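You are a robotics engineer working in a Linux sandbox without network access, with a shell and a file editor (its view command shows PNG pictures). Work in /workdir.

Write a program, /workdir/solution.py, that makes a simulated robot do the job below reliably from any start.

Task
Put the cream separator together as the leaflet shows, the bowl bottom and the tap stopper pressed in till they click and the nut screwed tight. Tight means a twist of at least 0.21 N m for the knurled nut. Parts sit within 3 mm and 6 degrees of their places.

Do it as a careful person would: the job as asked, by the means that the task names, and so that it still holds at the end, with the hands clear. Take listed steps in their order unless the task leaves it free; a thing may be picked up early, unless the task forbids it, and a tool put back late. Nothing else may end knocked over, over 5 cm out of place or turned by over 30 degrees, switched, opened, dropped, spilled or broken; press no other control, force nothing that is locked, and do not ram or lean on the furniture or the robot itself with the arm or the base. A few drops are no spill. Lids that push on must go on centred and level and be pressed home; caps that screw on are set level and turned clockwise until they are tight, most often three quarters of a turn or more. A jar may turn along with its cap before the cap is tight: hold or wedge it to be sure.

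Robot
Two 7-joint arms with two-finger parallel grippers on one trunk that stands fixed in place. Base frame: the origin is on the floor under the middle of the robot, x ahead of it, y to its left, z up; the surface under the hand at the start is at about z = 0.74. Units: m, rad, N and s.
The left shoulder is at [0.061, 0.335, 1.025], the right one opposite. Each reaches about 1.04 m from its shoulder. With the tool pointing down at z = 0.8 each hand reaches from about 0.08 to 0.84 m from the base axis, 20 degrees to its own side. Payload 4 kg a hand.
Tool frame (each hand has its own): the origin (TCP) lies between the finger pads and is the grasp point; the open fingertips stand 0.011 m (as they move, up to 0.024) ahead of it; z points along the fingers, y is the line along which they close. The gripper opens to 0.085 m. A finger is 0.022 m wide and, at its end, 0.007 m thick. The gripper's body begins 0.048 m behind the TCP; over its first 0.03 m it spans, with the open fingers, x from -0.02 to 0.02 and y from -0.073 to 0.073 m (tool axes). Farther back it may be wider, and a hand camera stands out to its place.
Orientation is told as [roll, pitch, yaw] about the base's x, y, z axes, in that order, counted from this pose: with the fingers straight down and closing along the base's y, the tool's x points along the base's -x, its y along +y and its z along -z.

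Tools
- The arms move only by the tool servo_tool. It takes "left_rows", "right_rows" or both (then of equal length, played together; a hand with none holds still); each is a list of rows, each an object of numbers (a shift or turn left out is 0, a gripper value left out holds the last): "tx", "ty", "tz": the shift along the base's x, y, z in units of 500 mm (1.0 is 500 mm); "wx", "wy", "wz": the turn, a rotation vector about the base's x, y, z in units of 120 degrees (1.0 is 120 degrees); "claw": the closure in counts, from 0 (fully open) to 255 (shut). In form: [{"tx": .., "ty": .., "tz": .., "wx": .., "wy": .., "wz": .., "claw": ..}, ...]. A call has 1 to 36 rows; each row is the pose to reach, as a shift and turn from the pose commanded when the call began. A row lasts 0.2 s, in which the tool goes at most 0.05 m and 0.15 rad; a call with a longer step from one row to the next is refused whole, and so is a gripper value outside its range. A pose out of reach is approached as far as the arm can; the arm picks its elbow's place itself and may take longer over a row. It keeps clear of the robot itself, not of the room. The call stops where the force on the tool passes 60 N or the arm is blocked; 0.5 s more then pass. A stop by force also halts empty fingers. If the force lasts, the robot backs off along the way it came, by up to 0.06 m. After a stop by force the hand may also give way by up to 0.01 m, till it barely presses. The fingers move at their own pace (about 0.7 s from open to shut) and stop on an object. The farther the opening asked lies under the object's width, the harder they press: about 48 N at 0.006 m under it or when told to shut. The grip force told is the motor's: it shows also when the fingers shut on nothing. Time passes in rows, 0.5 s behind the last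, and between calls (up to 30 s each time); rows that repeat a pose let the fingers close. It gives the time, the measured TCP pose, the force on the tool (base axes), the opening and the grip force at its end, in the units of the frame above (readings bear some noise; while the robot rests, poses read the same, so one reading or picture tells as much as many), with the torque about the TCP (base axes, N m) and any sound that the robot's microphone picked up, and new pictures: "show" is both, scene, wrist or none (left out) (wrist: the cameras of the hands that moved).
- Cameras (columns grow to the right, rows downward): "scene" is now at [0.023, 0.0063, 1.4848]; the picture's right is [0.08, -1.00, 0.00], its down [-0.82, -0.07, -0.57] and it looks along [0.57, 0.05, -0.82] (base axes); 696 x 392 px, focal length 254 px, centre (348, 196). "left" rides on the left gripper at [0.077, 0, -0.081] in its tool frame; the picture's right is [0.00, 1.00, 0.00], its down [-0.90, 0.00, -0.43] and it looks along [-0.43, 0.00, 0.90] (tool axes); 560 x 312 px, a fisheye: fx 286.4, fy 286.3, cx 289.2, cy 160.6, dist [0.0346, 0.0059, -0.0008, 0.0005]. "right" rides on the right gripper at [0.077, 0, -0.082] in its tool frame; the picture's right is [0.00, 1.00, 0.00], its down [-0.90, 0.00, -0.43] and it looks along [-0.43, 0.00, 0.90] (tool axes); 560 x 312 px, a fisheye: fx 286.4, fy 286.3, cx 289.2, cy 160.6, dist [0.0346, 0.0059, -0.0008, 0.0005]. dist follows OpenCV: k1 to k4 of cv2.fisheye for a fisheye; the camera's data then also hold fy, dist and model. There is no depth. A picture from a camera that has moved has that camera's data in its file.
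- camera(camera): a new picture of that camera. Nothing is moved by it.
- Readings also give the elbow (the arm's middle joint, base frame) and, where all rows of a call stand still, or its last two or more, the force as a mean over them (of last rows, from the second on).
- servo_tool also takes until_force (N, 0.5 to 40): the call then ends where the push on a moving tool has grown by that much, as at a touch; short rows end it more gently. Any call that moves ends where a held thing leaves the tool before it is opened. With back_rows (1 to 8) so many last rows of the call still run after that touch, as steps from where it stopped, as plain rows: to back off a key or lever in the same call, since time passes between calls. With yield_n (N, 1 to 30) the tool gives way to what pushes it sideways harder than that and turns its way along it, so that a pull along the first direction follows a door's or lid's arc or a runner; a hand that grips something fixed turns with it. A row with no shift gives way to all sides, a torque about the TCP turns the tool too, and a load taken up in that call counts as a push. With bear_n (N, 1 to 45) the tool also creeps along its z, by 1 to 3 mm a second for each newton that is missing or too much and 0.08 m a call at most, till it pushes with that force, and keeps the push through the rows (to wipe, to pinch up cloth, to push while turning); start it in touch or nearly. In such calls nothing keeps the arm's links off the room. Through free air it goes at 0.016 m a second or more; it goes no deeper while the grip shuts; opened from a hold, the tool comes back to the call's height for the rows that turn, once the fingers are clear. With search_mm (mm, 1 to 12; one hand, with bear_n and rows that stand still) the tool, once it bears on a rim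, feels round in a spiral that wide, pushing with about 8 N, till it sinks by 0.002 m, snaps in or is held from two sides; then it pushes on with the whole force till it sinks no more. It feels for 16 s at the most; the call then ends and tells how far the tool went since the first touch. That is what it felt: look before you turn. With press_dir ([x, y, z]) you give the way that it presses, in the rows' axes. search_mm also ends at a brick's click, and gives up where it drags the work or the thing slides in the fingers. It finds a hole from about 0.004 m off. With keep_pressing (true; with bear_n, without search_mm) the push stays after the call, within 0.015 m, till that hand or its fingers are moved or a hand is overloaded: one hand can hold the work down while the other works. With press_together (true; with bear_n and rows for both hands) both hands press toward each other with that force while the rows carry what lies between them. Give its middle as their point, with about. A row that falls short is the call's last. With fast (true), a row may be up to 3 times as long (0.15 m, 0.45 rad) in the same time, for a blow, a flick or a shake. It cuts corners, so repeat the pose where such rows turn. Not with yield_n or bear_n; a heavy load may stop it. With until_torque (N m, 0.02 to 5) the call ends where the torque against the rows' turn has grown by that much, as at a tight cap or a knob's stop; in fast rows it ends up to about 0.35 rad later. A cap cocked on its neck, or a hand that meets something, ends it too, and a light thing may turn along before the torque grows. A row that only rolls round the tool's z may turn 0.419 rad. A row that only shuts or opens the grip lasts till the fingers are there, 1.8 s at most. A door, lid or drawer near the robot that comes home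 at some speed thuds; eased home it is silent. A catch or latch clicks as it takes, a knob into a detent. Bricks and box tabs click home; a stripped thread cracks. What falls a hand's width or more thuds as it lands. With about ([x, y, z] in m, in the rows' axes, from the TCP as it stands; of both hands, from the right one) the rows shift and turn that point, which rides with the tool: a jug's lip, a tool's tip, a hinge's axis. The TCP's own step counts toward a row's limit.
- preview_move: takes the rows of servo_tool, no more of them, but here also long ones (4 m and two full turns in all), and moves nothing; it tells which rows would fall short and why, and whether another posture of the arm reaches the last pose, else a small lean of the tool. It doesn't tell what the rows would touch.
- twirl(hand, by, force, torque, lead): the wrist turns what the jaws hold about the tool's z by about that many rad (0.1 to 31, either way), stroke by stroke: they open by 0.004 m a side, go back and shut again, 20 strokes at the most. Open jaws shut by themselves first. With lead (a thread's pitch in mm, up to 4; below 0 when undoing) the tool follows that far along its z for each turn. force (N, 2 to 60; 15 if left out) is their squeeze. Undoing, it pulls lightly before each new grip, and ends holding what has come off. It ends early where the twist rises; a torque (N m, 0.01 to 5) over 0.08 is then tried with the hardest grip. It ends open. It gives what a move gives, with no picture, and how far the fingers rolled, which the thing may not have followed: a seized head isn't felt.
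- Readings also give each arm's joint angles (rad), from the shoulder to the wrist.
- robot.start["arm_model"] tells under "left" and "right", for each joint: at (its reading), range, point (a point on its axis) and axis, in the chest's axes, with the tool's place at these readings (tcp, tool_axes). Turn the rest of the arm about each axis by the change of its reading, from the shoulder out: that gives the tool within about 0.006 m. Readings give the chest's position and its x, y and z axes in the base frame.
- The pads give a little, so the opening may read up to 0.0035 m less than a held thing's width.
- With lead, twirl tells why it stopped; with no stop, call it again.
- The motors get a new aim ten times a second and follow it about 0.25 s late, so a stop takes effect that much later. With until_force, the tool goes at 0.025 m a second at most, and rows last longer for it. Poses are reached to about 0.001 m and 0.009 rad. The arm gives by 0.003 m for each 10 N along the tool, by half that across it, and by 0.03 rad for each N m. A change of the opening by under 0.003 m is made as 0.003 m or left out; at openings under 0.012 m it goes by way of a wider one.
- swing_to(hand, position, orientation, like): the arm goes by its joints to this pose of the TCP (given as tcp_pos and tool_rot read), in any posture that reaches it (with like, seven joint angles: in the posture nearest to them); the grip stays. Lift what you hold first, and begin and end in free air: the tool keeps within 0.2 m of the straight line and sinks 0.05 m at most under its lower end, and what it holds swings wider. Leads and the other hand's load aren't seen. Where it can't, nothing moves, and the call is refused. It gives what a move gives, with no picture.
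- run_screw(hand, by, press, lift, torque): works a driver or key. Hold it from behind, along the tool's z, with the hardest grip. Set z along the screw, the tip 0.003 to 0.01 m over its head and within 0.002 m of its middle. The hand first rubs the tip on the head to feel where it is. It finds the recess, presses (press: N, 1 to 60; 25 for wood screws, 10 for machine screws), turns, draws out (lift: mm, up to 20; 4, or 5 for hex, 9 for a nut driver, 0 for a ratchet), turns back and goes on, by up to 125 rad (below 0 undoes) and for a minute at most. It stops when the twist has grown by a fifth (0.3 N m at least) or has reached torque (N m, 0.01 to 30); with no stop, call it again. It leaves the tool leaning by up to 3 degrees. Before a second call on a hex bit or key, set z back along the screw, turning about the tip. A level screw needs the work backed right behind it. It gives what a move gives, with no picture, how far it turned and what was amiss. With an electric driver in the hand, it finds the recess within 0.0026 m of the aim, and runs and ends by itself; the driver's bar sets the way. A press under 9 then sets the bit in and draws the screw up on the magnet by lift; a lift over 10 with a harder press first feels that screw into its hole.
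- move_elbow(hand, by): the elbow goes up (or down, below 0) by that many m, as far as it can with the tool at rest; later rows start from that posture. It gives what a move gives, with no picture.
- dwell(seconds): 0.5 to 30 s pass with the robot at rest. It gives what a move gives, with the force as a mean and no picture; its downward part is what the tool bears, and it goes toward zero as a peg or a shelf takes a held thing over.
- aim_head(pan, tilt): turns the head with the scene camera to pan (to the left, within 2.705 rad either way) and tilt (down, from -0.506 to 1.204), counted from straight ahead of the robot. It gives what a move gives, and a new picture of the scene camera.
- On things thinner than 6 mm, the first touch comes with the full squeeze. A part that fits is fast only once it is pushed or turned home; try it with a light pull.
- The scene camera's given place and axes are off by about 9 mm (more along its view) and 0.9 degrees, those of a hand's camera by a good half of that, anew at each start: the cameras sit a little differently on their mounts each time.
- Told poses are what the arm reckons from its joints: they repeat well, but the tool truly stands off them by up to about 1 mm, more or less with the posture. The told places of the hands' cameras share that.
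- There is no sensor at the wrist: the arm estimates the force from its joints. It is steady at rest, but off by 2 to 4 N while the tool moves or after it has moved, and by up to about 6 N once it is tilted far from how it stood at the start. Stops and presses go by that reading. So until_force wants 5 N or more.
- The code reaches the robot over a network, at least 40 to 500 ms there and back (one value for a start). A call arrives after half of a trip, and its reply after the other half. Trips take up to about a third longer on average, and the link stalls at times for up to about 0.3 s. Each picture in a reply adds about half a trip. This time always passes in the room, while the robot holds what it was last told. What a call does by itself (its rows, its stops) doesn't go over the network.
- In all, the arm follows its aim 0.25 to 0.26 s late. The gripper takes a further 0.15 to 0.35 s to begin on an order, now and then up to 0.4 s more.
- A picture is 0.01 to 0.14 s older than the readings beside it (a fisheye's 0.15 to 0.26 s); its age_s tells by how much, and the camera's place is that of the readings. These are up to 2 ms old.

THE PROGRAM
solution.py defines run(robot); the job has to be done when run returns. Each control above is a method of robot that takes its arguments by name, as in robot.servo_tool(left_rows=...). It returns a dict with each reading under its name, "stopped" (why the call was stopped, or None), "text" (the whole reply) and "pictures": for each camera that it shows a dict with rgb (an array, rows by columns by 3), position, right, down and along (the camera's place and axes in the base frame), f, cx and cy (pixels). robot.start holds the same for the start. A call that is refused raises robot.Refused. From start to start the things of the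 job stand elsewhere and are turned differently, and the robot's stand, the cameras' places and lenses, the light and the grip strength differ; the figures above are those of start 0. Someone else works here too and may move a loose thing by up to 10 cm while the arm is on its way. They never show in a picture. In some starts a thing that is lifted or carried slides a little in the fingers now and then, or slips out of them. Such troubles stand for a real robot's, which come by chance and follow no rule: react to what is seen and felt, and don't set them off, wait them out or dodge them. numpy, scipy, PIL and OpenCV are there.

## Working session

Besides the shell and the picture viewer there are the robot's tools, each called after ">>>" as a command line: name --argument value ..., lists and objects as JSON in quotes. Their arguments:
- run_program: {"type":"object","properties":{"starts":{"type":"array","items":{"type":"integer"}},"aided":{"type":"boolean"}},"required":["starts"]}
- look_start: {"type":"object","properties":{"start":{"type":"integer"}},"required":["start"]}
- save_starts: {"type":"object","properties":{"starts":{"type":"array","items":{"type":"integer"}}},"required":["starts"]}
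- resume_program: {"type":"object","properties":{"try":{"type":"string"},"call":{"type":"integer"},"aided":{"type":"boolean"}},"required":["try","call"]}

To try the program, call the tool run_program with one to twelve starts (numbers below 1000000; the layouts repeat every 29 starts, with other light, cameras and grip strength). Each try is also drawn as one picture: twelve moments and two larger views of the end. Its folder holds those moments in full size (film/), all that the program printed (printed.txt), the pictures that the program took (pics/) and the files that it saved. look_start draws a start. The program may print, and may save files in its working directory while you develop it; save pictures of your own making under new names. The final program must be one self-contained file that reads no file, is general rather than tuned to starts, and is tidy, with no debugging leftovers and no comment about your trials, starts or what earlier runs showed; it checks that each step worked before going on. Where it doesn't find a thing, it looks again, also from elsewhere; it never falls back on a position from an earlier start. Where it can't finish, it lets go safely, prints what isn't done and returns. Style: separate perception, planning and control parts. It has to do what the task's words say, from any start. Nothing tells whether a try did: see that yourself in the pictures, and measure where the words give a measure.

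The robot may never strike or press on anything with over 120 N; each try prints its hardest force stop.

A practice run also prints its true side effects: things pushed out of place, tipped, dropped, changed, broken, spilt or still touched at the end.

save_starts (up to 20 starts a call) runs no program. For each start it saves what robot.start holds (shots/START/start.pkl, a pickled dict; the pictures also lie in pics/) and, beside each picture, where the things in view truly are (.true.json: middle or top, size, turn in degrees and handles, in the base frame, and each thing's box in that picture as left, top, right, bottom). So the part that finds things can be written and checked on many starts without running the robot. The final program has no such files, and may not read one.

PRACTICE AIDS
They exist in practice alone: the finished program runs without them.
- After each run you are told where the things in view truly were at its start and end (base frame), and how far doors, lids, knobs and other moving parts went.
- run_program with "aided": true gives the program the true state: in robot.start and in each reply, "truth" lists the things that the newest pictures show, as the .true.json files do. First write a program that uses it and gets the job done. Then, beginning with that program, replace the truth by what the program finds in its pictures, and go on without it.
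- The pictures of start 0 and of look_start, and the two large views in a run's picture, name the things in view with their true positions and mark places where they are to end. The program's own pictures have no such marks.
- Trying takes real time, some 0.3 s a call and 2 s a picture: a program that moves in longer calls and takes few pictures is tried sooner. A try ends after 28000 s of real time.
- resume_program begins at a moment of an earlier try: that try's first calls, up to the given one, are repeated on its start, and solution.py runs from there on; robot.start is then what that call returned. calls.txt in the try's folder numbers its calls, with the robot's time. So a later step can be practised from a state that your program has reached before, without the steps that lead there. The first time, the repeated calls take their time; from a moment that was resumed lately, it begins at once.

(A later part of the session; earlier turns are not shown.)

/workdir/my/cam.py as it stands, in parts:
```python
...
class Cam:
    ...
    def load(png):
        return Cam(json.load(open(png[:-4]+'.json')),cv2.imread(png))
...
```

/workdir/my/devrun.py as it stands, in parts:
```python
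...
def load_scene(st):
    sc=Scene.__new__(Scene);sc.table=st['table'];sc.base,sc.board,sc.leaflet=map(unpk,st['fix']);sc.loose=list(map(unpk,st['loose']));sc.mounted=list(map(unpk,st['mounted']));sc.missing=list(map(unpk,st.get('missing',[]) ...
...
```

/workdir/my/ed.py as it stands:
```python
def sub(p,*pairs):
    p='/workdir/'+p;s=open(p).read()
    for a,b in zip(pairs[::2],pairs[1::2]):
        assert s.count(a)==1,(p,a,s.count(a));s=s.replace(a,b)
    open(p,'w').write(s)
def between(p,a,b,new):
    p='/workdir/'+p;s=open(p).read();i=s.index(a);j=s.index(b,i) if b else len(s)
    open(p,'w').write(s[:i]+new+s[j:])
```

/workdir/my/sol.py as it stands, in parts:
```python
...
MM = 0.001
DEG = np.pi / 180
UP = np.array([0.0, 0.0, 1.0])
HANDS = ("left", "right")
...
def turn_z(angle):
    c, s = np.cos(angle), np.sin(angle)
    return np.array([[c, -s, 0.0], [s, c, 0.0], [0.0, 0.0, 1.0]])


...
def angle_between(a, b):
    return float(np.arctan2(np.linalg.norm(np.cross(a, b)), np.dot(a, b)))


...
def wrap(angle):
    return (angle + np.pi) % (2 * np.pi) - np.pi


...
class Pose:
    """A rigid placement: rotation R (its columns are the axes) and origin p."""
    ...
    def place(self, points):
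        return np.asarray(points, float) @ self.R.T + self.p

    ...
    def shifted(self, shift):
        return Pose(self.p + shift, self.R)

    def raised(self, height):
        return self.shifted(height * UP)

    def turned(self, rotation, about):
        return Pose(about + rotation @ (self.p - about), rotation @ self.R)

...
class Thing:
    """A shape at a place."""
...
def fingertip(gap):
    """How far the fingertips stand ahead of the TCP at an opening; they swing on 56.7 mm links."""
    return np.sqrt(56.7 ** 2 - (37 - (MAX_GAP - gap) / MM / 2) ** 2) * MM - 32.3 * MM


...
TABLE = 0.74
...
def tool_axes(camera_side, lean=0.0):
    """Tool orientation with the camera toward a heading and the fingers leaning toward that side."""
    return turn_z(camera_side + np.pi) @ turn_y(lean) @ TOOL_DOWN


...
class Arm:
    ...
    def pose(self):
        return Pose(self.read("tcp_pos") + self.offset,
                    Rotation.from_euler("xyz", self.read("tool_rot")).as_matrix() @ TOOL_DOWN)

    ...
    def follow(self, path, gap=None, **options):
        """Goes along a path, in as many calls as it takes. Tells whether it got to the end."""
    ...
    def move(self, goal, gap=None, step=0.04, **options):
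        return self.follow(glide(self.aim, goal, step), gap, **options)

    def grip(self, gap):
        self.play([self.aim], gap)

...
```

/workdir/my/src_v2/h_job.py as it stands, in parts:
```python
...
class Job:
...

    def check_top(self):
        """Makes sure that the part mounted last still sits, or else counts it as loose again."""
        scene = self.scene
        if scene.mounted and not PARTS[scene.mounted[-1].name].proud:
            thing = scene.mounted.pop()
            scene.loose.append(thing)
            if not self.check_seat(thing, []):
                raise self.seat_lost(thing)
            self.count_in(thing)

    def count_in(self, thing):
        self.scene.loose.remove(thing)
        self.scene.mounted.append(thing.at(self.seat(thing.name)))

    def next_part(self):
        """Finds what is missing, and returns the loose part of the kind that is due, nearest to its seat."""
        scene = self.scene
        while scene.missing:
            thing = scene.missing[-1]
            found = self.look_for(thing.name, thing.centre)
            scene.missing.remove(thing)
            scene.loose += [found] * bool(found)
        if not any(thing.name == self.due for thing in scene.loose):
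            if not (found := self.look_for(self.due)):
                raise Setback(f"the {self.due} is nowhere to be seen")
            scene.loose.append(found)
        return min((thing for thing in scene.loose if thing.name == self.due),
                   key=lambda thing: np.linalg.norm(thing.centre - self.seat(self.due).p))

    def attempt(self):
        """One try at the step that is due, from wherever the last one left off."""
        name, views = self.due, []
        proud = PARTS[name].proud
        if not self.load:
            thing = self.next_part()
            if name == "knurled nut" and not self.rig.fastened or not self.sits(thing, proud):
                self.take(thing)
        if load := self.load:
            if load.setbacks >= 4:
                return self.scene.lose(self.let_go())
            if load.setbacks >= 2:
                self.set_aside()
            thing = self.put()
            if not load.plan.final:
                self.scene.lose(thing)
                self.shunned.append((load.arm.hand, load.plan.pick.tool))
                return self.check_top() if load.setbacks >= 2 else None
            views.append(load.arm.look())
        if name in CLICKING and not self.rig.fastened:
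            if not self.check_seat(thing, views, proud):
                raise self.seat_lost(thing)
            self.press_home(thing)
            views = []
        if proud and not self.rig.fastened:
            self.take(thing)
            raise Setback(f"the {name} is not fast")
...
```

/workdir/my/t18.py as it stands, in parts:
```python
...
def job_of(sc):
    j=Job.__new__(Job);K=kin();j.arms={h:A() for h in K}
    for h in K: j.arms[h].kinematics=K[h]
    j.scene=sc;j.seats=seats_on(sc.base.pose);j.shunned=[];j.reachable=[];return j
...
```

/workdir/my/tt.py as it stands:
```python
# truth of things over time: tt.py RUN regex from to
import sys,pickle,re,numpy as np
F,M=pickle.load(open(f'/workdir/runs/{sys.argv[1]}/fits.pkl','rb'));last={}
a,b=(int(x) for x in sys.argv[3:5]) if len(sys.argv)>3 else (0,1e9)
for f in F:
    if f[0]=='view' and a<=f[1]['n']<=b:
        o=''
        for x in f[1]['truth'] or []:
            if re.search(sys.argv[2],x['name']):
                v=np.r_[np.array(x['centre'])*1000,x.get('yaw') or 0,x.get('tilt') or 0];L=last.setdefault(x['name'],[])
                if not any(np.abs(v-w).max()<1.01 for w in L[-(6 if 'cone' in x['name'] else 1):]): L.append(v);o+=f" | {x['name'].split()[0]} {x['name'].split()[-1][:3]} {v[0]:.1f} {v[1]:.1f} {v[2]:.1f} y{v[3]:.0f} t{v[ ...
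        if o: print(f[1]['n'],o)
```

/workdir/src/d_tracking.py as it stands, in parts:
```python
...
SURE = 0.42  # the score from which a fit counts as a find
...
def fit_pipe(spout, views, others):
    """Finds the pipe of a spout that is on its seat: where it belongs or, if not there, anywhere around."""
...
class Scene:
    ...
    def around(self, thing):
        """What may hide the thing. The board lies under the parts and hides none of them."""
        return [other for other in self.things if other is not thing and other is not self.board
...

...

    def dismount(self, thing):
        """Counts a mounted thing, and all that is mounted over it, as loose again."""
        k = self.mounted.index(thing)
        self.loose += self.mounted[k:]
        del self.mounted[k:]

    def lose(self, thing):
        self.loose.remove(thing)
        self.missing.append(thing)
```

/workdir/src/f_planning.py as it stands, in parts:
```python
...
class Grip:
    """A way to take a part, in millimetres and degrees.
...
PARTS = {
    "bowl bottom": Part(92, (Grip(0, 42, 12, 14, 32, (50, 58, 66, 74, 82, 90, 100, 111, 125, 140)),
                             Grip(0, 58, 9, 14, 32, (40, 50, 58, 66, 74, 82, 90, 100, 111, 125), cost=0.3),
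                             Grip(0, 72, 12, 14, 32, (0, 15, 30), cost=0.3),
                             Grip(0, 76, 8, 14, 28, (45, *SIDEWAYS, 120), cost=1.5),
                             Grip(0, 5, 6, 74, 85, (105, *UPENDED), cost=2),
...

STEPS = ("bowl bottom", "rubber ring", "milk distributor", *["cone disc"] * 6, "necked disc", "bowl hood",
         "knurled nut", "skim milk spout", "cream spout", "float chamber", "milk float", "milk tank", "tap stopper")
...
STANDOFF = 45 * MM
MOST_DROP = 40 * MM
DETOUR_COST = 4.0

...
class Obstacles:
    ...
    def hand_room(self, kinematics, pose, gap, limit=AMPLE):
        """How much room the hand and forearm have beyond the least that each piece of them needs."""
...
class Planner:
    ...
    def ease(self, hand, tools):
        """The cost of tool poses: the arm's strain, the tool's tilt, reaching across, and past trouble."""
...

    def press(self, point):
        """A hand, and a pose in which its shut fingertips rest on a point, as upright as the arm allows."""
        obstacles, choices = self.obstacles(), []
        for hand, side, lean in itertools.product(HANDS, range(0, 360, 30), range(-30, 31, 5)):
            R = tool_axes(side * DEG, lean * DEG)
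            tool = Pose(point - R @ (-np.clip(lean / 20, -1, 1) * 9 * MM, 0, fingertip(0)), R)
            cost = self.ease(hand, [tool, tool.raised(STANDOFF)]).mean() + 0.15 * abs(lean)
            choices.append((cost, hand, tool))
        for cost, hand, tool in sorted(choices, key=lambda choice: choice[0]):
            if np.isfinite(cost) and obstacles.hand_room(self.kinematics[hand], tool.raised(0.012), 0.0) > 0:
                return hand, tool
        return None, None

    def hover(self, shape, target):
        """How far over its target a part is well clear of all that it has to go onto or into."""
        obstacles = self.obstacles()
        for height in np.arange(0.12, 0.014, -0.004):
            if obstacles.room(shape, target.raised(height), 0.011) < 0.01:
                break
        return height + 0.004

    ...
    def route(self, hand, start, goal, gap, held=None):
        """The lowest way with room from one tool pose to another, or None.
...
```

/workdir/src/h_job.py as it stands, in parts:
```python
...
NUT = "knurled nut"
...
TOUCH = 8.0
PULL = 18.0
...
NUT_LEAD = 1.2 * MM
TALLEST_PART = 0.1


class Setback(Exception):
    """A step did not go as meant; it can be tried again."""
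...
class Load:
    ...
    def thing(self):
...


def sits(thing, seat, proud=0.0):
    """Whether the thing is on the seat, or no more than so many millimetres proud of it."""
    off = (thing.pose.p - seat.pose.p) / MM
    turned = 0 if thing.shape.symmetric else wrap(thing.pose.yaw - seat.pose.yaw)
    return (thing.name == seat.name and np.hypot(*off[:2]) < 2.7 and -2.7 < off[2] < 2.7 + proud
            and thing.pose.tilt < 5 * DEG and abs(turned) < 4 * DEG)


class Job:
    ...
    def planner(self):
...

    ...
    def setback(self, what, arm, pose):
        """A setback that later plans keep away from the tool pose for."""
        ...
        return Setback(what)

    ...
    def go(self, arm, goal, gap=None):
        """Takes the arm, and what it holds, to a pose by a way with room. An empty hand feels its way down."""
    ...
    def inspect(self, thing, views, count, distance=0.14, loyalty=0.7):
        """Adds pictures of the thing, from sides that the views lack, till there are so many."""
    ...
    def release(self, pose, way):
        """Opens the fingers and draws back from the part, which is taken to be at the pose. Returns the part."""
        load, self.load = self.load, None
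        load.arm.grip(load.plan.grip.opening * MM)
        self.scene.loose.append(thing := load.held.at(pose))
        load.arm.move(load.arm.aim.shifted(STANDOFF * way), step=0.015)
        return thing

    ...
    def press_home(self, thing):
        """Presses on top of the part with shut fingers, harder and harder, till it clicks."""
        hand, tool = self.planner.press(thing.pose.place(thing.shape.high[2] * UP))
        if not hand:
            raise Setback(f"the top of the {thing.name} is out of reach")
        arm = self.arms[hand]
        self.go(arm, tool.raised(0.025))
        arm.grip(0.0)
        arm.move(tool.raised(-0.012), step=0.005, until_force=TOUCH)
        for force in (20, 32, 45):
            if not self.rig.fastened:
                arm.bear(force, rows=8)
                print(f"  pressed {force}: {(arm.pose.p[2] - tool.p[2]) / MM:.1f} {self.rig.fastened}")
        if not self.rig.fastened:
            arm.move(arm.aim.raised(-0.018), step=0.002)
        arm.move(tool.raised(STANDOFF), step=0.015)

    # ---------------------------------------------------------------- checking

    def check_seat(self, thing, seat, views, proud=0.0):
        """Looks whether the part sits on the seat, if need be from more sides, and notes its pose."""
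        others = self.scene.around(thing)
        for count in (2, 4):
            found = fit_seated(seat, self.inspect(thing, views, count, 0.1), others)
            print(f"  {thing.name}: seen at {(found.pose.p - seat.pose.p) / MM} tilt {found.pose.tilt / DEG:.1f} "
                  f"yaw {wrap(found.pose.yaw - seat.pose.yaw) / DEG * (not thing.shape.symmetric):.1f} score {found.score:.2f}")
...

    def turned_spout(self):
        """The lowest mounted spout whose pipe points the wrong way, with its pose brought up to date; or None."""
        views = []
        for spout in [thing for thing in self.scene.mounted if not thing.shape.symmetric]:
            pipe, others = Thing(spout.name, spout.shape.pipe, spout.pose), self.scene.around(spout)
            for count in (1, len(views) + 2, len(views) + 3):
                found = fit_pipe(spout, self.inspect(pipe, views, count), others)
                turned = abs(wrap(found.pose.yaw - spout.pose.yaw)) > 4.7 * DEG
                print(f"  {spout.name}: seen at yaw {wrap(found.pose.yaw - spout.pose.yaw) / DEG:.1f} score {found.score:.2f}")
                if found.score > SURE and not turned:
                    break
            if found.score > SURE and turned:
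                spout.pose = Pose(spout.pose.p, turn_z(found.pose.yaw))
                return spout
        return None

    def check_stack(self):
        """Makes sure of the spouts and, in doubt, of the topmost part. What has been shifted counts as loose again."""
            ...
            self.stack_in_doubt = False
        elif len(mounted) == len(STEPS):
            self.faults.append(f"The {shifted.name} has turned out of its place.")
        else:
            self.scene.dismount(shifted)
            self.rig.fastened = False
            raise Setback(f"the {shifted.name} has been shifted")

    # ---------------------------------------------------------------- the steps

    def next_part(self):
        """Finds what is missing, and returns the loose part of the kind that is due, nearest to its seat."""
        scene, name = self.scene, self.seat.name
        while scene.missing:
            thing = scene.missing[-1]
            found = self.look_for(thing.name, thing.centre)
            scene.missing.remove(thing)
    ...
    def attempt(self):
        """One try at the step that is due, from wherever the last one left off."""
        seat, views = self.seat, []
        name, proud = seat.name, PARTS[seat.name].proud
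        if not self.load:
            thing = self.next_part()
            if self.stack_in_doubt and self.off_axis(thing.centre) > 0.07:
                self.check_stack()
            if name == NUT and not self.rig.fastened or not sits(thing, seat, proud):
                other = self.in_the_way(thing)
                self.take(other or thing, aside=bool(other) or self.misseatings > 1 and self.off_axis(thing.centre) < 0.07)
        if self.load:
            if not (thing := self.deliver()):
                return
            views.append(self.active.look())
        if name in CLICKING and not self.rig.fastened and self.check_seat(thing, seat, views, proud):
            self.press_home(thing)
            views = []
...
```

```bash
cd /workdir/my; export OMP_NUM_THREADS=1 OPENBLAS_NUM_THREADS=1; python - <<'E'
from ed import *
between('src/f_planning.py','    def press(self, point):','    def hover(self','''    def handiest(self, choices, gap, *left_out):
        """Of some series of tool poses, each with a cost, the easiest that has room, and the hand for it."""
        obstacles = self.obstacles(*left_out)
        rated = [(cost + self.ease(hand, poses).mean(), hand, poses) for cost, poses in choices for hand in HANDS]
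        for cost, hand, poses in sorted(rated, key=lambda choice: choice[0]):
            if np.isfinite(cost) and all(obstacles.hand_room(self.kinematics[hand], pose, gap) > 0 for pose in poses):
                return hand, poses
        return None, None

    def press(self, point):
        """A hand, and poses on its way down to a point with shut fingertips, as upright as the arm allows."""
        choices = []
        for side, lean in itertools.product(range(0, 360, 30), range(-30, 31, 5)):
            R = tool_axes(side * DEG, lean * DEG)
            tool = Pose(point - R @ (-np.clip(lean / 20, -1, 1) * 9 * MM, 0, fingertip(0)), R)
            choices.append((0.15 * abs(lean), [tool.raised(STANDOFF), tool.raised(PRESS_REACH)]))
        return self.handiest(choices, 0.0)

    def turn_by_pipe(self, spout, angle):
        """A hand and its poses for turning a mounted spout: over the pipe's end, along the arc, and away."""
        pipe, choices = spout.shape.pipe, []
        end = spout.pose @ Pose((pipe.high[0] - 15 * MM, 0, pipe.low[2]))
        for spin, lean in itertools.product((0, np.pi), PIPE_GRIP.leans):
            tool = end @ Pose(R=turn_z(spin)) @ PIPE_GRIP.tool(lean * np.cos(spin))
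            arc = [tool.turned(turn_z(share * angle), spout.pose.p) for share in np.linspace(0, 1, 7)]
            over, away = (pose.shifted(-STANDOFF * pose.axis) for pose in (arc[0], arc[-1]))
            choices.append((0.0, [over, *arc, away]))
        return self.handiest(choices, PIPE_GRIP.opening * MM, spout)

''')
sub('src/f_planning.py','''STEPS = ("bowl''','''PIPE_GRIP = Grip(0, 10, 6, 16, 36, (0, 15, 30, 45, 60, 75), squeeze=4)

STEPS = ("bowl''','MOST_DROP = 40 * MM\n','PRESS_REACH = 12 * MM\nMOST_DROP = 40 * MM\n')
sub('src/h_job.py','''        hand, tool = self.planner.press(thing.pose.place(thing.shape.high[2] * UP))
''','''        hand, way = self.planner.press(thing.pose.place(thing.shape.high[2] * UP))
''','''        arm = self.arms[hand]
        self.go(arm, tool.raised(0.025))
        arm.grip(0.0)
        arm.move(tool.raised(-0.012), step=0.005, until_force=TOUCH)
''','''        arm, (over, near) = self.arms[hand], way
        self.go(arm, over)
        arm.grip(0.0)
        arm.move(near.raised(-2 * PRESS_REACH), step=0.005, until_force=TOUCH)
''','(arm.pose.p[2] - tool.p[2])','(arm.pose.p[2] - near.p[2] + PRESS_REACH)','''        arm.move(tool.raised(STANDOFF), step=0.015)

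    # ----''','''        arm.move(over, step=0.015)

    def turn_spout(self, spout, angle):
        """Turns a mounted spout by the end of its pipe."""
        hand, way = self.planner.turn_by_pipe(spout, angle)
        if not hand:
            raise Setback(f"the pipe of the {spout.name} is out of reach")
        arm, (over, first, *arc, away) = self.arms[hand], way
        self.go(arm, over, PIPE_GRIP.opening * MM)
        if not arm.move(first, step=0.01, until_force=TOUCH + 2):
            arm.move(over)
            raise self.setback(f"the fingers met something on the way to the {spout.name}", arm, first)
        arm.grip(PIPE_GRIP.closed)
        arm.follow(arc, until_force=PULL)
        arm.grip(PIPE_GRIP.opening * MM)
        arm.move(arm.aim.shifted(away.p - arc[-1].p), step=0.015)

    # ----''',
'''        """Opens the fingers and draws back from the part, which is taken to be at the pose. Returns the part."""
        load, self.load = self.load, None
''','''        """Eases off, opens the fingers and draws back from the part, taken to be at the pose. Returns the part."""
        load, self.load = self.load, None
        load.arm.move(load.arm.aim.raised(max(load.arm.pose.p[2] - load.arm.aim.p[2], 0)))
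''',
'abs(turned) < 4 * DEG)','abs(turned) < 15 * DEG)')
between('src/h_job.py','    def turned_spout','    # ---------------------------------------------------------------- the steps','''    def check_top(self):
        """Makes sure that the topmost part, unless it is fast, still sits. If not, it counts as missing again."""
        scene = self.scene
        if scene.mounted and not PARTS[scene.mounted[-1].name].proud:
            if not self.check_seat(top := scene.mounted[-1], self.seats[len(scene.mounted) - 1], []):
                scene.missing.append(scene.mounted.pop())
                raise Setback(f"the {top.name} has been shifted")
        self.stack_in_doubt = False

    def turned_spout(self):
        """The lowest mounted spout whose pipe points the wrong way, and the turn that it needs; or None."""
        views = []
        for spout, seat in zip(self.scene.mounted, self.seats):
            if spout.shape.symmetric:
                continue
            pipe, others = Thing(spout.name, spout.shape.pipe, spout.pose), self.scene.around(spout)
            for count in (1, len(views) + 2, len(views) + 3):
                found = fit_pipe(seat, self.inspect(pipe, views, count), others)
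                needed = wrap(seat.pose.yaw - found.pose.yaw)
                print(f"  {spout.name}: seen at yaw {-needed / DEG:.1f} score {found.score:.2f}")
                if found.score > SURE and abs(needed) < SPOUT_PLAY:
                    break
            if found.score > SURE:
                spout.pose = Pose(seat.pose.p, turn_z(found.pose.yaw))
                if abs(needed) >= SPOUT_PLAY:
                    return spout, needed
        return None

    def align_spouts(self):
        """Turns back the spouts, which may have turned while parts were put on them. Tells whether they point right."""
        for _ in range(6):
            try:
                if not (turned := self.turned_spout()):
                    return True
                self.turn_spout(turned[0], np.clip(turned[1], -30 * DEG, 30 * DEG))
            except (Setback, self.rig.robot.Refused) as setback:
                print(f"Aligning the spouts: {setback}.")
        return False

''')
sub('src/h_job.py','''                self.check_stack()
            if name == NUT''','''                self.check_top()
            if name == NUT''','''        self.check_stack()

''','''        if not self.align_spouts() and seat is self.seats[-1]:
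            self.faults.append("The spouts could not be made to point the right way.")

''','TALLEST_PART = 0.1\n','SPOUT_PLAY = 3.5 * DEG\nTALLEST_PART = 0.1\n')
between('src/d_tracking.py','    def dismount','    def lose','')
E
../build.sh; cat > t25.py <<'E'
from t18 import *
def one(run):
  out=run
  for k in (14,15,17):
    for i,ang in ((12,-11),(13,8),(13,-25),(12,28)):
      sc=devrun.load_scene(pickle.load(open(f'/workdir/runs/{run}/state{k:02d}.pkl','rb')));j=job_of(sc)
      sp=sc.mounted[i];sp.pose=sp.pose@Pose(R=turn_z(ang*DEG));P=j.planner;h,w=P.turn_by_pipe(sp,-ang*DEG)
      out+=f' {k}:'+(f"{h[0]}{angle_between(-w[1].axis,UP)/DEG:.0f}{'out' if (w[1].p-w[0].p)@(sp.pose.R[:,0])<=1e-9 else 'IN'} r{P.obstacles().hand_room(P.kinematics[h],w[1],0.036)*1000:.0f}" if h else 'NONE')
      if h and P.route(h,Pose((0.47,0.5*(1 if h=='left' else -1),TABLE+0.4),tool_axes(0,15*DEG)),w[0],0.036) is None: out+='NOWAY'
  print(out,flush=True)
for r in ('020_start3','020_start22','020_start16','020_start21','020_start24'): one(r)
E
python t25.py
```

```text
020_start3 14:l0out r8 14:l0out r8 14:l0out r8 14:l30out r8 15:l0out r3 15:l0out r8 15:l0out r8 15:l30out r8 17:l30out r8 17:l15out r3 17:l15out r3 17:l30out r8
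020_start22 14:l0out r8 14:l0out r8 14:l0out r8 14:l30out r8 15:l0out r3 15:l0out r8 15:l0out r8 15:l30out r8 17:l30out r8 17:l15out r3 17:l15out r3 17:l30out r8
020_start16 14:l0out r8 14:l0out r8 14:l0out r8 14:l30out r8 15:l0out r3 15:l0out r8 15:l0out r8 15:l30out r8 17:l30out r8 17:l15out r3 17:l15out r3 17:l30out r8
020_start21 14:l0out r8 14:l0out r8 14:l0out r8 14:l30out r8 15:l0out r3 15:l0out r8 15:l0out r8 15:l30out r8 17:l30out r8 17:l15out r3 17:l15out r3 17:l30out r8
020_start24 14:l0out r8 14:l0out r8 14:l0out r8 14:l30out r8 15:l0out r3 15:l0out r8 15:l0out r8 15:l30out r8 17:l30out r8 17:l15out r3 17:l15out r3 17:l30out r8
```

```bash
cd /workdir/my; printf '020_start3 14 job.align_spouts()\n' > resume.txt
```

```text
(no output)
```

>>> resume_program --try "020_start3" --call 440 --aided true

```text
start 3: the program ran to its end; ended at 1192 s after 178 calls; force stops 0; side effects: none; picture: runs/025_start3/film.png
truly, at the start (base frame, m): rubber ring middle [0.671, -0.385, 0.762], turned -90.0 degrees; milk distributor middle [0.889, -0.034, 0.765], turned 171.0 degrees; cone disc middle [0.495, -0.205, 0.77], turned -90.0 degrees; cone disc middle [0.495, -0.295, 0.77], turned -90.0 degrees; cone disc middle [0.495, -0.385, 0.77], turned -90.0 degrees; cone disc middle [0.583, -0.205, 0.77], turned -90.0 degrees; cone disc middle [0.583, -0.295, 0.77], turned -90.0 degrees; cone disc middle [0.583, -0.385, 0.77], turned -90.0 degrees; necked disc middle [0.671, -0.295, 0.776], turned -90.0 degrees; bowl hood middle [0.814, -0.45, 0.776], turned 109.0 degrees; skim milk spout middle [0.878, 0.105, 0.774], turned -160.0 degrees; cream spout middle [0.557, 0.163, 0.758], turned 87.0 degrees; float chamber middle [0.52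, 0.434, 0.76], turned 22.0 degrees; milk tank middle [0.758, 0.403, 0.786], turned 151.0 degrees; milk float middle [0.48, -0.106, 0.752], turned 166.0 degrees; bowl bottom middle [0.609, -0.124, 0.762], turned -99.0 degrees
truly, at the end (base frame, m): skim milk spout middle [0.675, 0.034, 0.865], turned -89.0 degrees; cream spout middle [0.655, 0.007, 0.91], turned -90.0 degrees; float chamber middle [0.675, 0.0, 0.941], turned 12.0 degrees; milk tank middle [0.675, -0.001, 1.0], turned 120.0 degrees; tap stopper middle [0.675, -0.001, 1.017], turned 170.0 degrees
truly, parts that move: separator crank turns from 0 (shut) to 360 (open) degrees: -0 at the start, -0 to -0 on the way, -0 at the end
The separator is assembled.
```

```bash
cd /workdir/my; python lg.py 025_start3 | cut -c1-900;  python tt.py 025_start3 'spout|float' | cut -c1-200; python lg.py 025_start3 440 470 | cut -c1-150
```

```text
 |yaw -10.2 s0.66 |yaw -10.7 s0.74 |yaw -10.8 s0.80 |yaw 0.4 s0.61 |yaw 11.4 s0.74 |yaw 11.0 s0.78 |yaw 11.0 s0.78 |yaw 0.7 s0.54 |yaw -0.7 s0.73
14@480 PlT c0.3 l12 h0.66 h0.60 |rests -0.4 |[0.5 1.1 0.9] t0.4 yaw 0.0 s0.65 |yaw 1.1 s0.65 |yaw 0.1 s0.73
15@508 PrT c0.5 l10 h0.62 h0.65 |rests -1.2 |[-0.8 -0.4 -1.2] t2.0 yaw -0.0 s0.73 |yaw 1.2 s0.83 |yaw 0.1 s0.75
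16@538 PlT c0.3 l12 h0.45SLID h0.45 |rests 0.3 |[ 0.3 -0.3 -0. ] t0.4 yaw 0.0 s0.59 |yaw 0.9 s0.79 |yaw 0.2 s0.75
17@568 PrT c2.4 l-66 h0.71 h0.54 |rests 0.9 |[0.4 1.4 0.5] t0.7 yaw 0.0 s0.71 |pressed 20: 2.1 False |pressed 32: 1.0 True |[ 0.8 -0.3 0.2] t0.2 yaw -0.0 s0.77 |yaw 1.0 s0.77 |yaw 0.2 s0.75
18@617 |The separator is assembled.@618
18@618
443  | skim spo 681.0 34.0 865.0 y-101 t0 | cream spo 654.0 7.0 910.0 y-90 t0 | float cha 520.0 434.0 760.0 y22 t0 | milk flo 480.0 -106.0 752.0 y166 t0
461  | skim spo 674.0 34.0 865.0 y-90 t0 | cream spo 652.0 3.0 910.0 y-79 t0
480  | skim spo 675.0 33.0 865.0 y-89 t4 | cream spo 653.0 9.0 912.0 y-90 t4
492  | float cha 520.0 435.0 805.0 y22 t0
495  | float cha 676.0 1.0 962.0 y12 t1
502  | skim spo 674.0 34.0 865.0 y-89 t0 | cream spo 655.0 7.0 910.0 y-90 t0 | float cha 675.0 1.0 941.0 y12 t0
522  | milk flo 480.0 -106.0 798.0 y166 t0
525  | milk flo 674.0 -1.0 967.0 y-158 t1
532  | milk flo 674.0 -1.0 944.0 y-159 t0
441 t916 l5 p[638.  112.7 1021.6] F[0.2 0. 1. ] g85.3
##  skim milk spout: seen at yaw -10.2 score 0.66
444 t921 l19 p[665.2 103.6 1026.2] F[0.2 -0.1 0. ] g85.3
##  skim milk spout: seen at yaw -10.7 score 0.74
448 t928 l18 p[665.5  94.5 1024. ] F[0.4 -0.6 2.6] g85.3
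449 t932 l18 p[664.  86.1 1027. ] F[1.4 0.2 -0.2] g85.3
450 t933 l1 p[663.9  86.1 1027.1] F[0.3 -0.4 0. ] g85.3
##  skim milk spout: seen at yaw -10.8 score 0.80
453 t936 l7 p[695.8 111.2 932. ] F[0.6 0. 3. ] g36.0
454 t939 l5 {until_force: 10.0} p[695.8 111. 887.2] F[0.3 -0.1 2.1] g36.0
455 t940 l1 p[695.8 111.1 887.2] F[-0.2 0.4 2.3] g15.2
456 t942 l6 {until_force: 18.0} p[675. 113.7 887.2] F[3.6 -1.6 -0.7] g15.2
457 t943 l1 p[674.2 113.6 887.3] F[2.4 -1.9 -1. ] g36.3
458 t944 l4 p[673.9 113.5 932.5] F[1.6 0. 1.1] g36.3
459 t947 l9 p[655.6 111.1 1021.9] F[-0.5 -1.1 0.9] g85.3
##  skim milk spout: seen at yaw 0.4 score 0.61
##  cream spout: seen at yaw 11.4 score 0.74
462 t950 l4 p[525.6  94.7 1034.2] F[0.4 -0.1 0.5] g85.3
465 t954 l13 p[597.4  39.5 1062.2] F[-1.4 -1.  2.9] g85.3
##  cream spout: seen at yaw 11.0 score 0.78
468 t960 l18 p[600.3  54.8 1057.5] F[1.5 -0.1 0.4] g84.9
469 t962 l11 p[603.4  61.8 1061.5] F[0.3 -1.6 -0.1] g85.3
##  cream spout: seen at yaw 11.0 score 0.78
```

```bash
cd /workdir/my; export OMP_NUM_THREADS=1 OPENBLAS_NUM_THREADS=1; python - <<'E'
from ed import *
between('src/f_planning.py','    def turn_by_pipe','    def hover(self','''    def turn_by_pipe(self, spout, angle):
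        """A hand and its poses for turning a spout with open fingers: over the pipe's end, along the arc, and away."""
        pipe, choices = spout.shape.pipe, []
        end = spout.pose @ Pose((pipe.high[0] - 15 * MM, 0, pipe.low[2]))
        play = np.sign(angle) * (FORK.opening - FORK.width) / 2 * MM * spout.pose.R[:, 1]
        for spin, lean in itertools.product((0, np.pi), FORK.leans):
            first = end @ Pose(R=turn_z(spin)) @ FORK.tool(lean * np.cos(spin))
            arc = [first.shifted(play).turned(turn_z(share * angle), spout.pose.p) for share in np.linspace(0, 1, 7)]
            last = first.turned(turn_z(angle), spout.pose.p)
            over, away = (pose.shifted(-STANDOFF * pose.axis) for pose in (first, last))
            choices.append((0.0, [over, first, *arc, last, away]))
        return self.handiest(choices, FORK.opening * MM, spout)

''')
sub('src/f_planning.py','PIPE_GRIP = Grip(0, 10, 6, 16, 36, (0, 15, 30, 45, 60, 75), squeeze=4)','FORK = Grip(0, 10, 6, 16, 34, (0, 15, 30, 45, 60, 75))')
between('src/h_job.py','    def turn_spout','    # ---------------------------------------------------------------- checking','''    def turn_spout(self, spout, angle):
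        """Turns a mounted spout by pushing the end of its pipe round."""
        hand, way = self.planner.turn_by_pipe(spout, angle)
        if not hand:
            raise Setback(f"the pipe of the {spout.name} is out of reach")
        arm, (over, first, *arc, away) = self.arms[hand], way
        self.go(arm, over, FORK.opening * MM)
        self.stack_in_doubt = True
        if not (arm.move(first, step=0.01, until_force=TOUCH + 2) and arm.follow(arc, until_force=TOUCH + 2)):
            arm.move(arm.aim.shifted(over.p - first.p), step=0.015)
            raise self.setback(f"the fingers met something at the {spout.name}", arm, first)
        arm.move(away, step=0.015)

''')
E
../build.sh; python t25.py; printf '020_start3 14 job.align_spouts();job.last=15\n' > resume.txt
```

```text
020_start3 14:l0out r8 14:l0out r8 14:l0out r8 14:l30out r8 15:l0out r3 15:l0out r8 15:l0out r8 15:l30out r8 17:l30out r8 17:l15out r3 17:l15out r3 17:l30out r8
020_start22 14:l0out r8 14:l0out r8 14:l0out r8 14:l30out r8 15:l0out r3 15:l0out r8 15:l0out r8 15:l30out r8 17:l30out r8 17:l15out r3 17:l15out r3 17:l30out r8
020_start16 14:l0out r8 14:l0out r8 14:l0out r8 14:l30out r8 15:l0out r3 15:l0out r8 15:l0out r8 15:l30out r8 17:l30out r8 17:l15out r3 17:l15out r3 17:l30out r8
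020_start21 14:l0out r8 14:l0out r8 14:l0out r8 14:l30out r8 15:l0out r3 15:l0out r8 15:l0out r8 15:l30out r8 17:l30out r8 17:l15out r3 17:l15out r3 17:l30out r8
020_start24 14:l0out r8 14:l0out r8 14:l0out r8 14:l30out r8 15:l0out r3 15:l0out r8 15:l0out r8 15:l30out r8 17:l30out r8 17:l15out r3 17:l15out r3 17:l30out r8
```

>>> resume_program --try "020_start3" --call 440 --aided true

```text
start 3: the program ran to its end; ended at 1028 s after 72 calls; force stops 0; side effects: none; picture: runs/026_start3/film.png
truly, at the start (base frame, m): rubber ring middle [0.671, -0.385, 0.762], turned -90.0 degrees; milk distributor middle [0.889, -0.034, 0.765], turned 171.0 degrees; cone disc middle [0.495, -0.205, 0.77], turned -90.0 degrees; cone disc middle [0.495, -0.295, 0.77], turned -90.0 degrees; cone disc middle [0.495, -0.385, 0.77], turned -90.0 degrees; cone disc middle [0.583, -0.205, 0.77], turned -90.0 degrees; cone disc middle [0.583, -0.295, 0.77], turned -90.0 degrees; cone disc middle [0.583, -0.385, 0.77], turned -90.0 degrees; necked disc middle [0.671, -0.295, 0.776], turned -90.0 degrees; bowl hood middle [0.814, -0.45, 0.776], turned 109.0 degrees; skim milk spout middle [0.878, 0.105, 0.774], turned -160.0 degrees; cream spout middle [0.557, 0.163, 0.758], turned 87.0 degrees; float chamber middle [0.52, 0.434, 0.76], turned 22.0 degrees; milk tank middle [0.758, 0.403, 0.786], turned 151.0 degrees; milk float middle [0.48, -0.106, 0.752], turned 166.0 degrees; bowl bottom middle [0.609, -0.124, 0.762], turned -99.0 degrees
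truly, at the end (base frame, m): skim milk spout middle [0.674, 0.035, 0.865], turned -91.0 degrees; cream spout middle [0.654, 0.008, 0.91], turned -89.0 degrees; float chamber middle [0.676, 0.0, 0.941], turned 17.0 degrees; milk tank middle [0.758, 0.403, 0.786], turned 151.0 degrees; milk float middle [0.48, -0.106, 0.752], turned 166.0 degrees; tap stopper middle [0.676, -0.471, 0.75], turned -83.0 degrees
truly, parts that move: separator crank turns from 0 (shut) to 360 (open) degrees: -0 at the start, -0 to -0 on the way, -0 at the end
Not mounted: milk float, milk tank, tap stopper.
```

```bash
cd /workdir && ls && ls my | head -80 && cat build.sh && cat my/wrapper.py && wc -l src/*.py && cat my/resume.txt 2>/dev/null
```

```text
build.sh
my
pics
runs
shots
solution.py
src
start0
M.npy
__pycache__
a.png
b.png
b29.py
ba.pkl
ba.py
base0.py
bias.py
c.png
cam.py
dbg.py
devrun.py
dv.py
ed.py
fv.py
hd.py
l1
lg.py
lib0.py
lib1.py
mont.py
p2.py
prof
prof.py
refine.py
resume.txt
scenes
sm.py
sol.py
src_v1
src_v2
src_v3
survey_dev.py
t1.py
t10.py
t11.py
t12.py
t13.py
t14.py
t15.py
t16.py
t17.py
t18.py
t19.py
t2.py
t20.py
t21.py
t22.py
t23.py
t24.py
t25.py
t3.py
t4.py
t5.py
t6.log
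t6.py
t7.py
t8.py
t9.log
t9.py
tomo.py
truth.py
tt.py
wrapper.py
#!/bin/sh
cd /workdir; cat src/*.py > my/sol.py
import sys;sys.path.insert(0,'/workdir/my')
import devrun
def run(robot): devrun.run(robot)
   349 src/a_geometry.py
   113 src/b_shapes.py
   286 src/c_camera.py
   260 src/d_search.py
   181 src/d_tracking.py
   118 src/e_kinematics.py
   521 src/f_planning.py
   118 src/g_control.py
   581 src/h_job.py
  2527 total
020_start3 14 job.align_spouts();job.last=15
```

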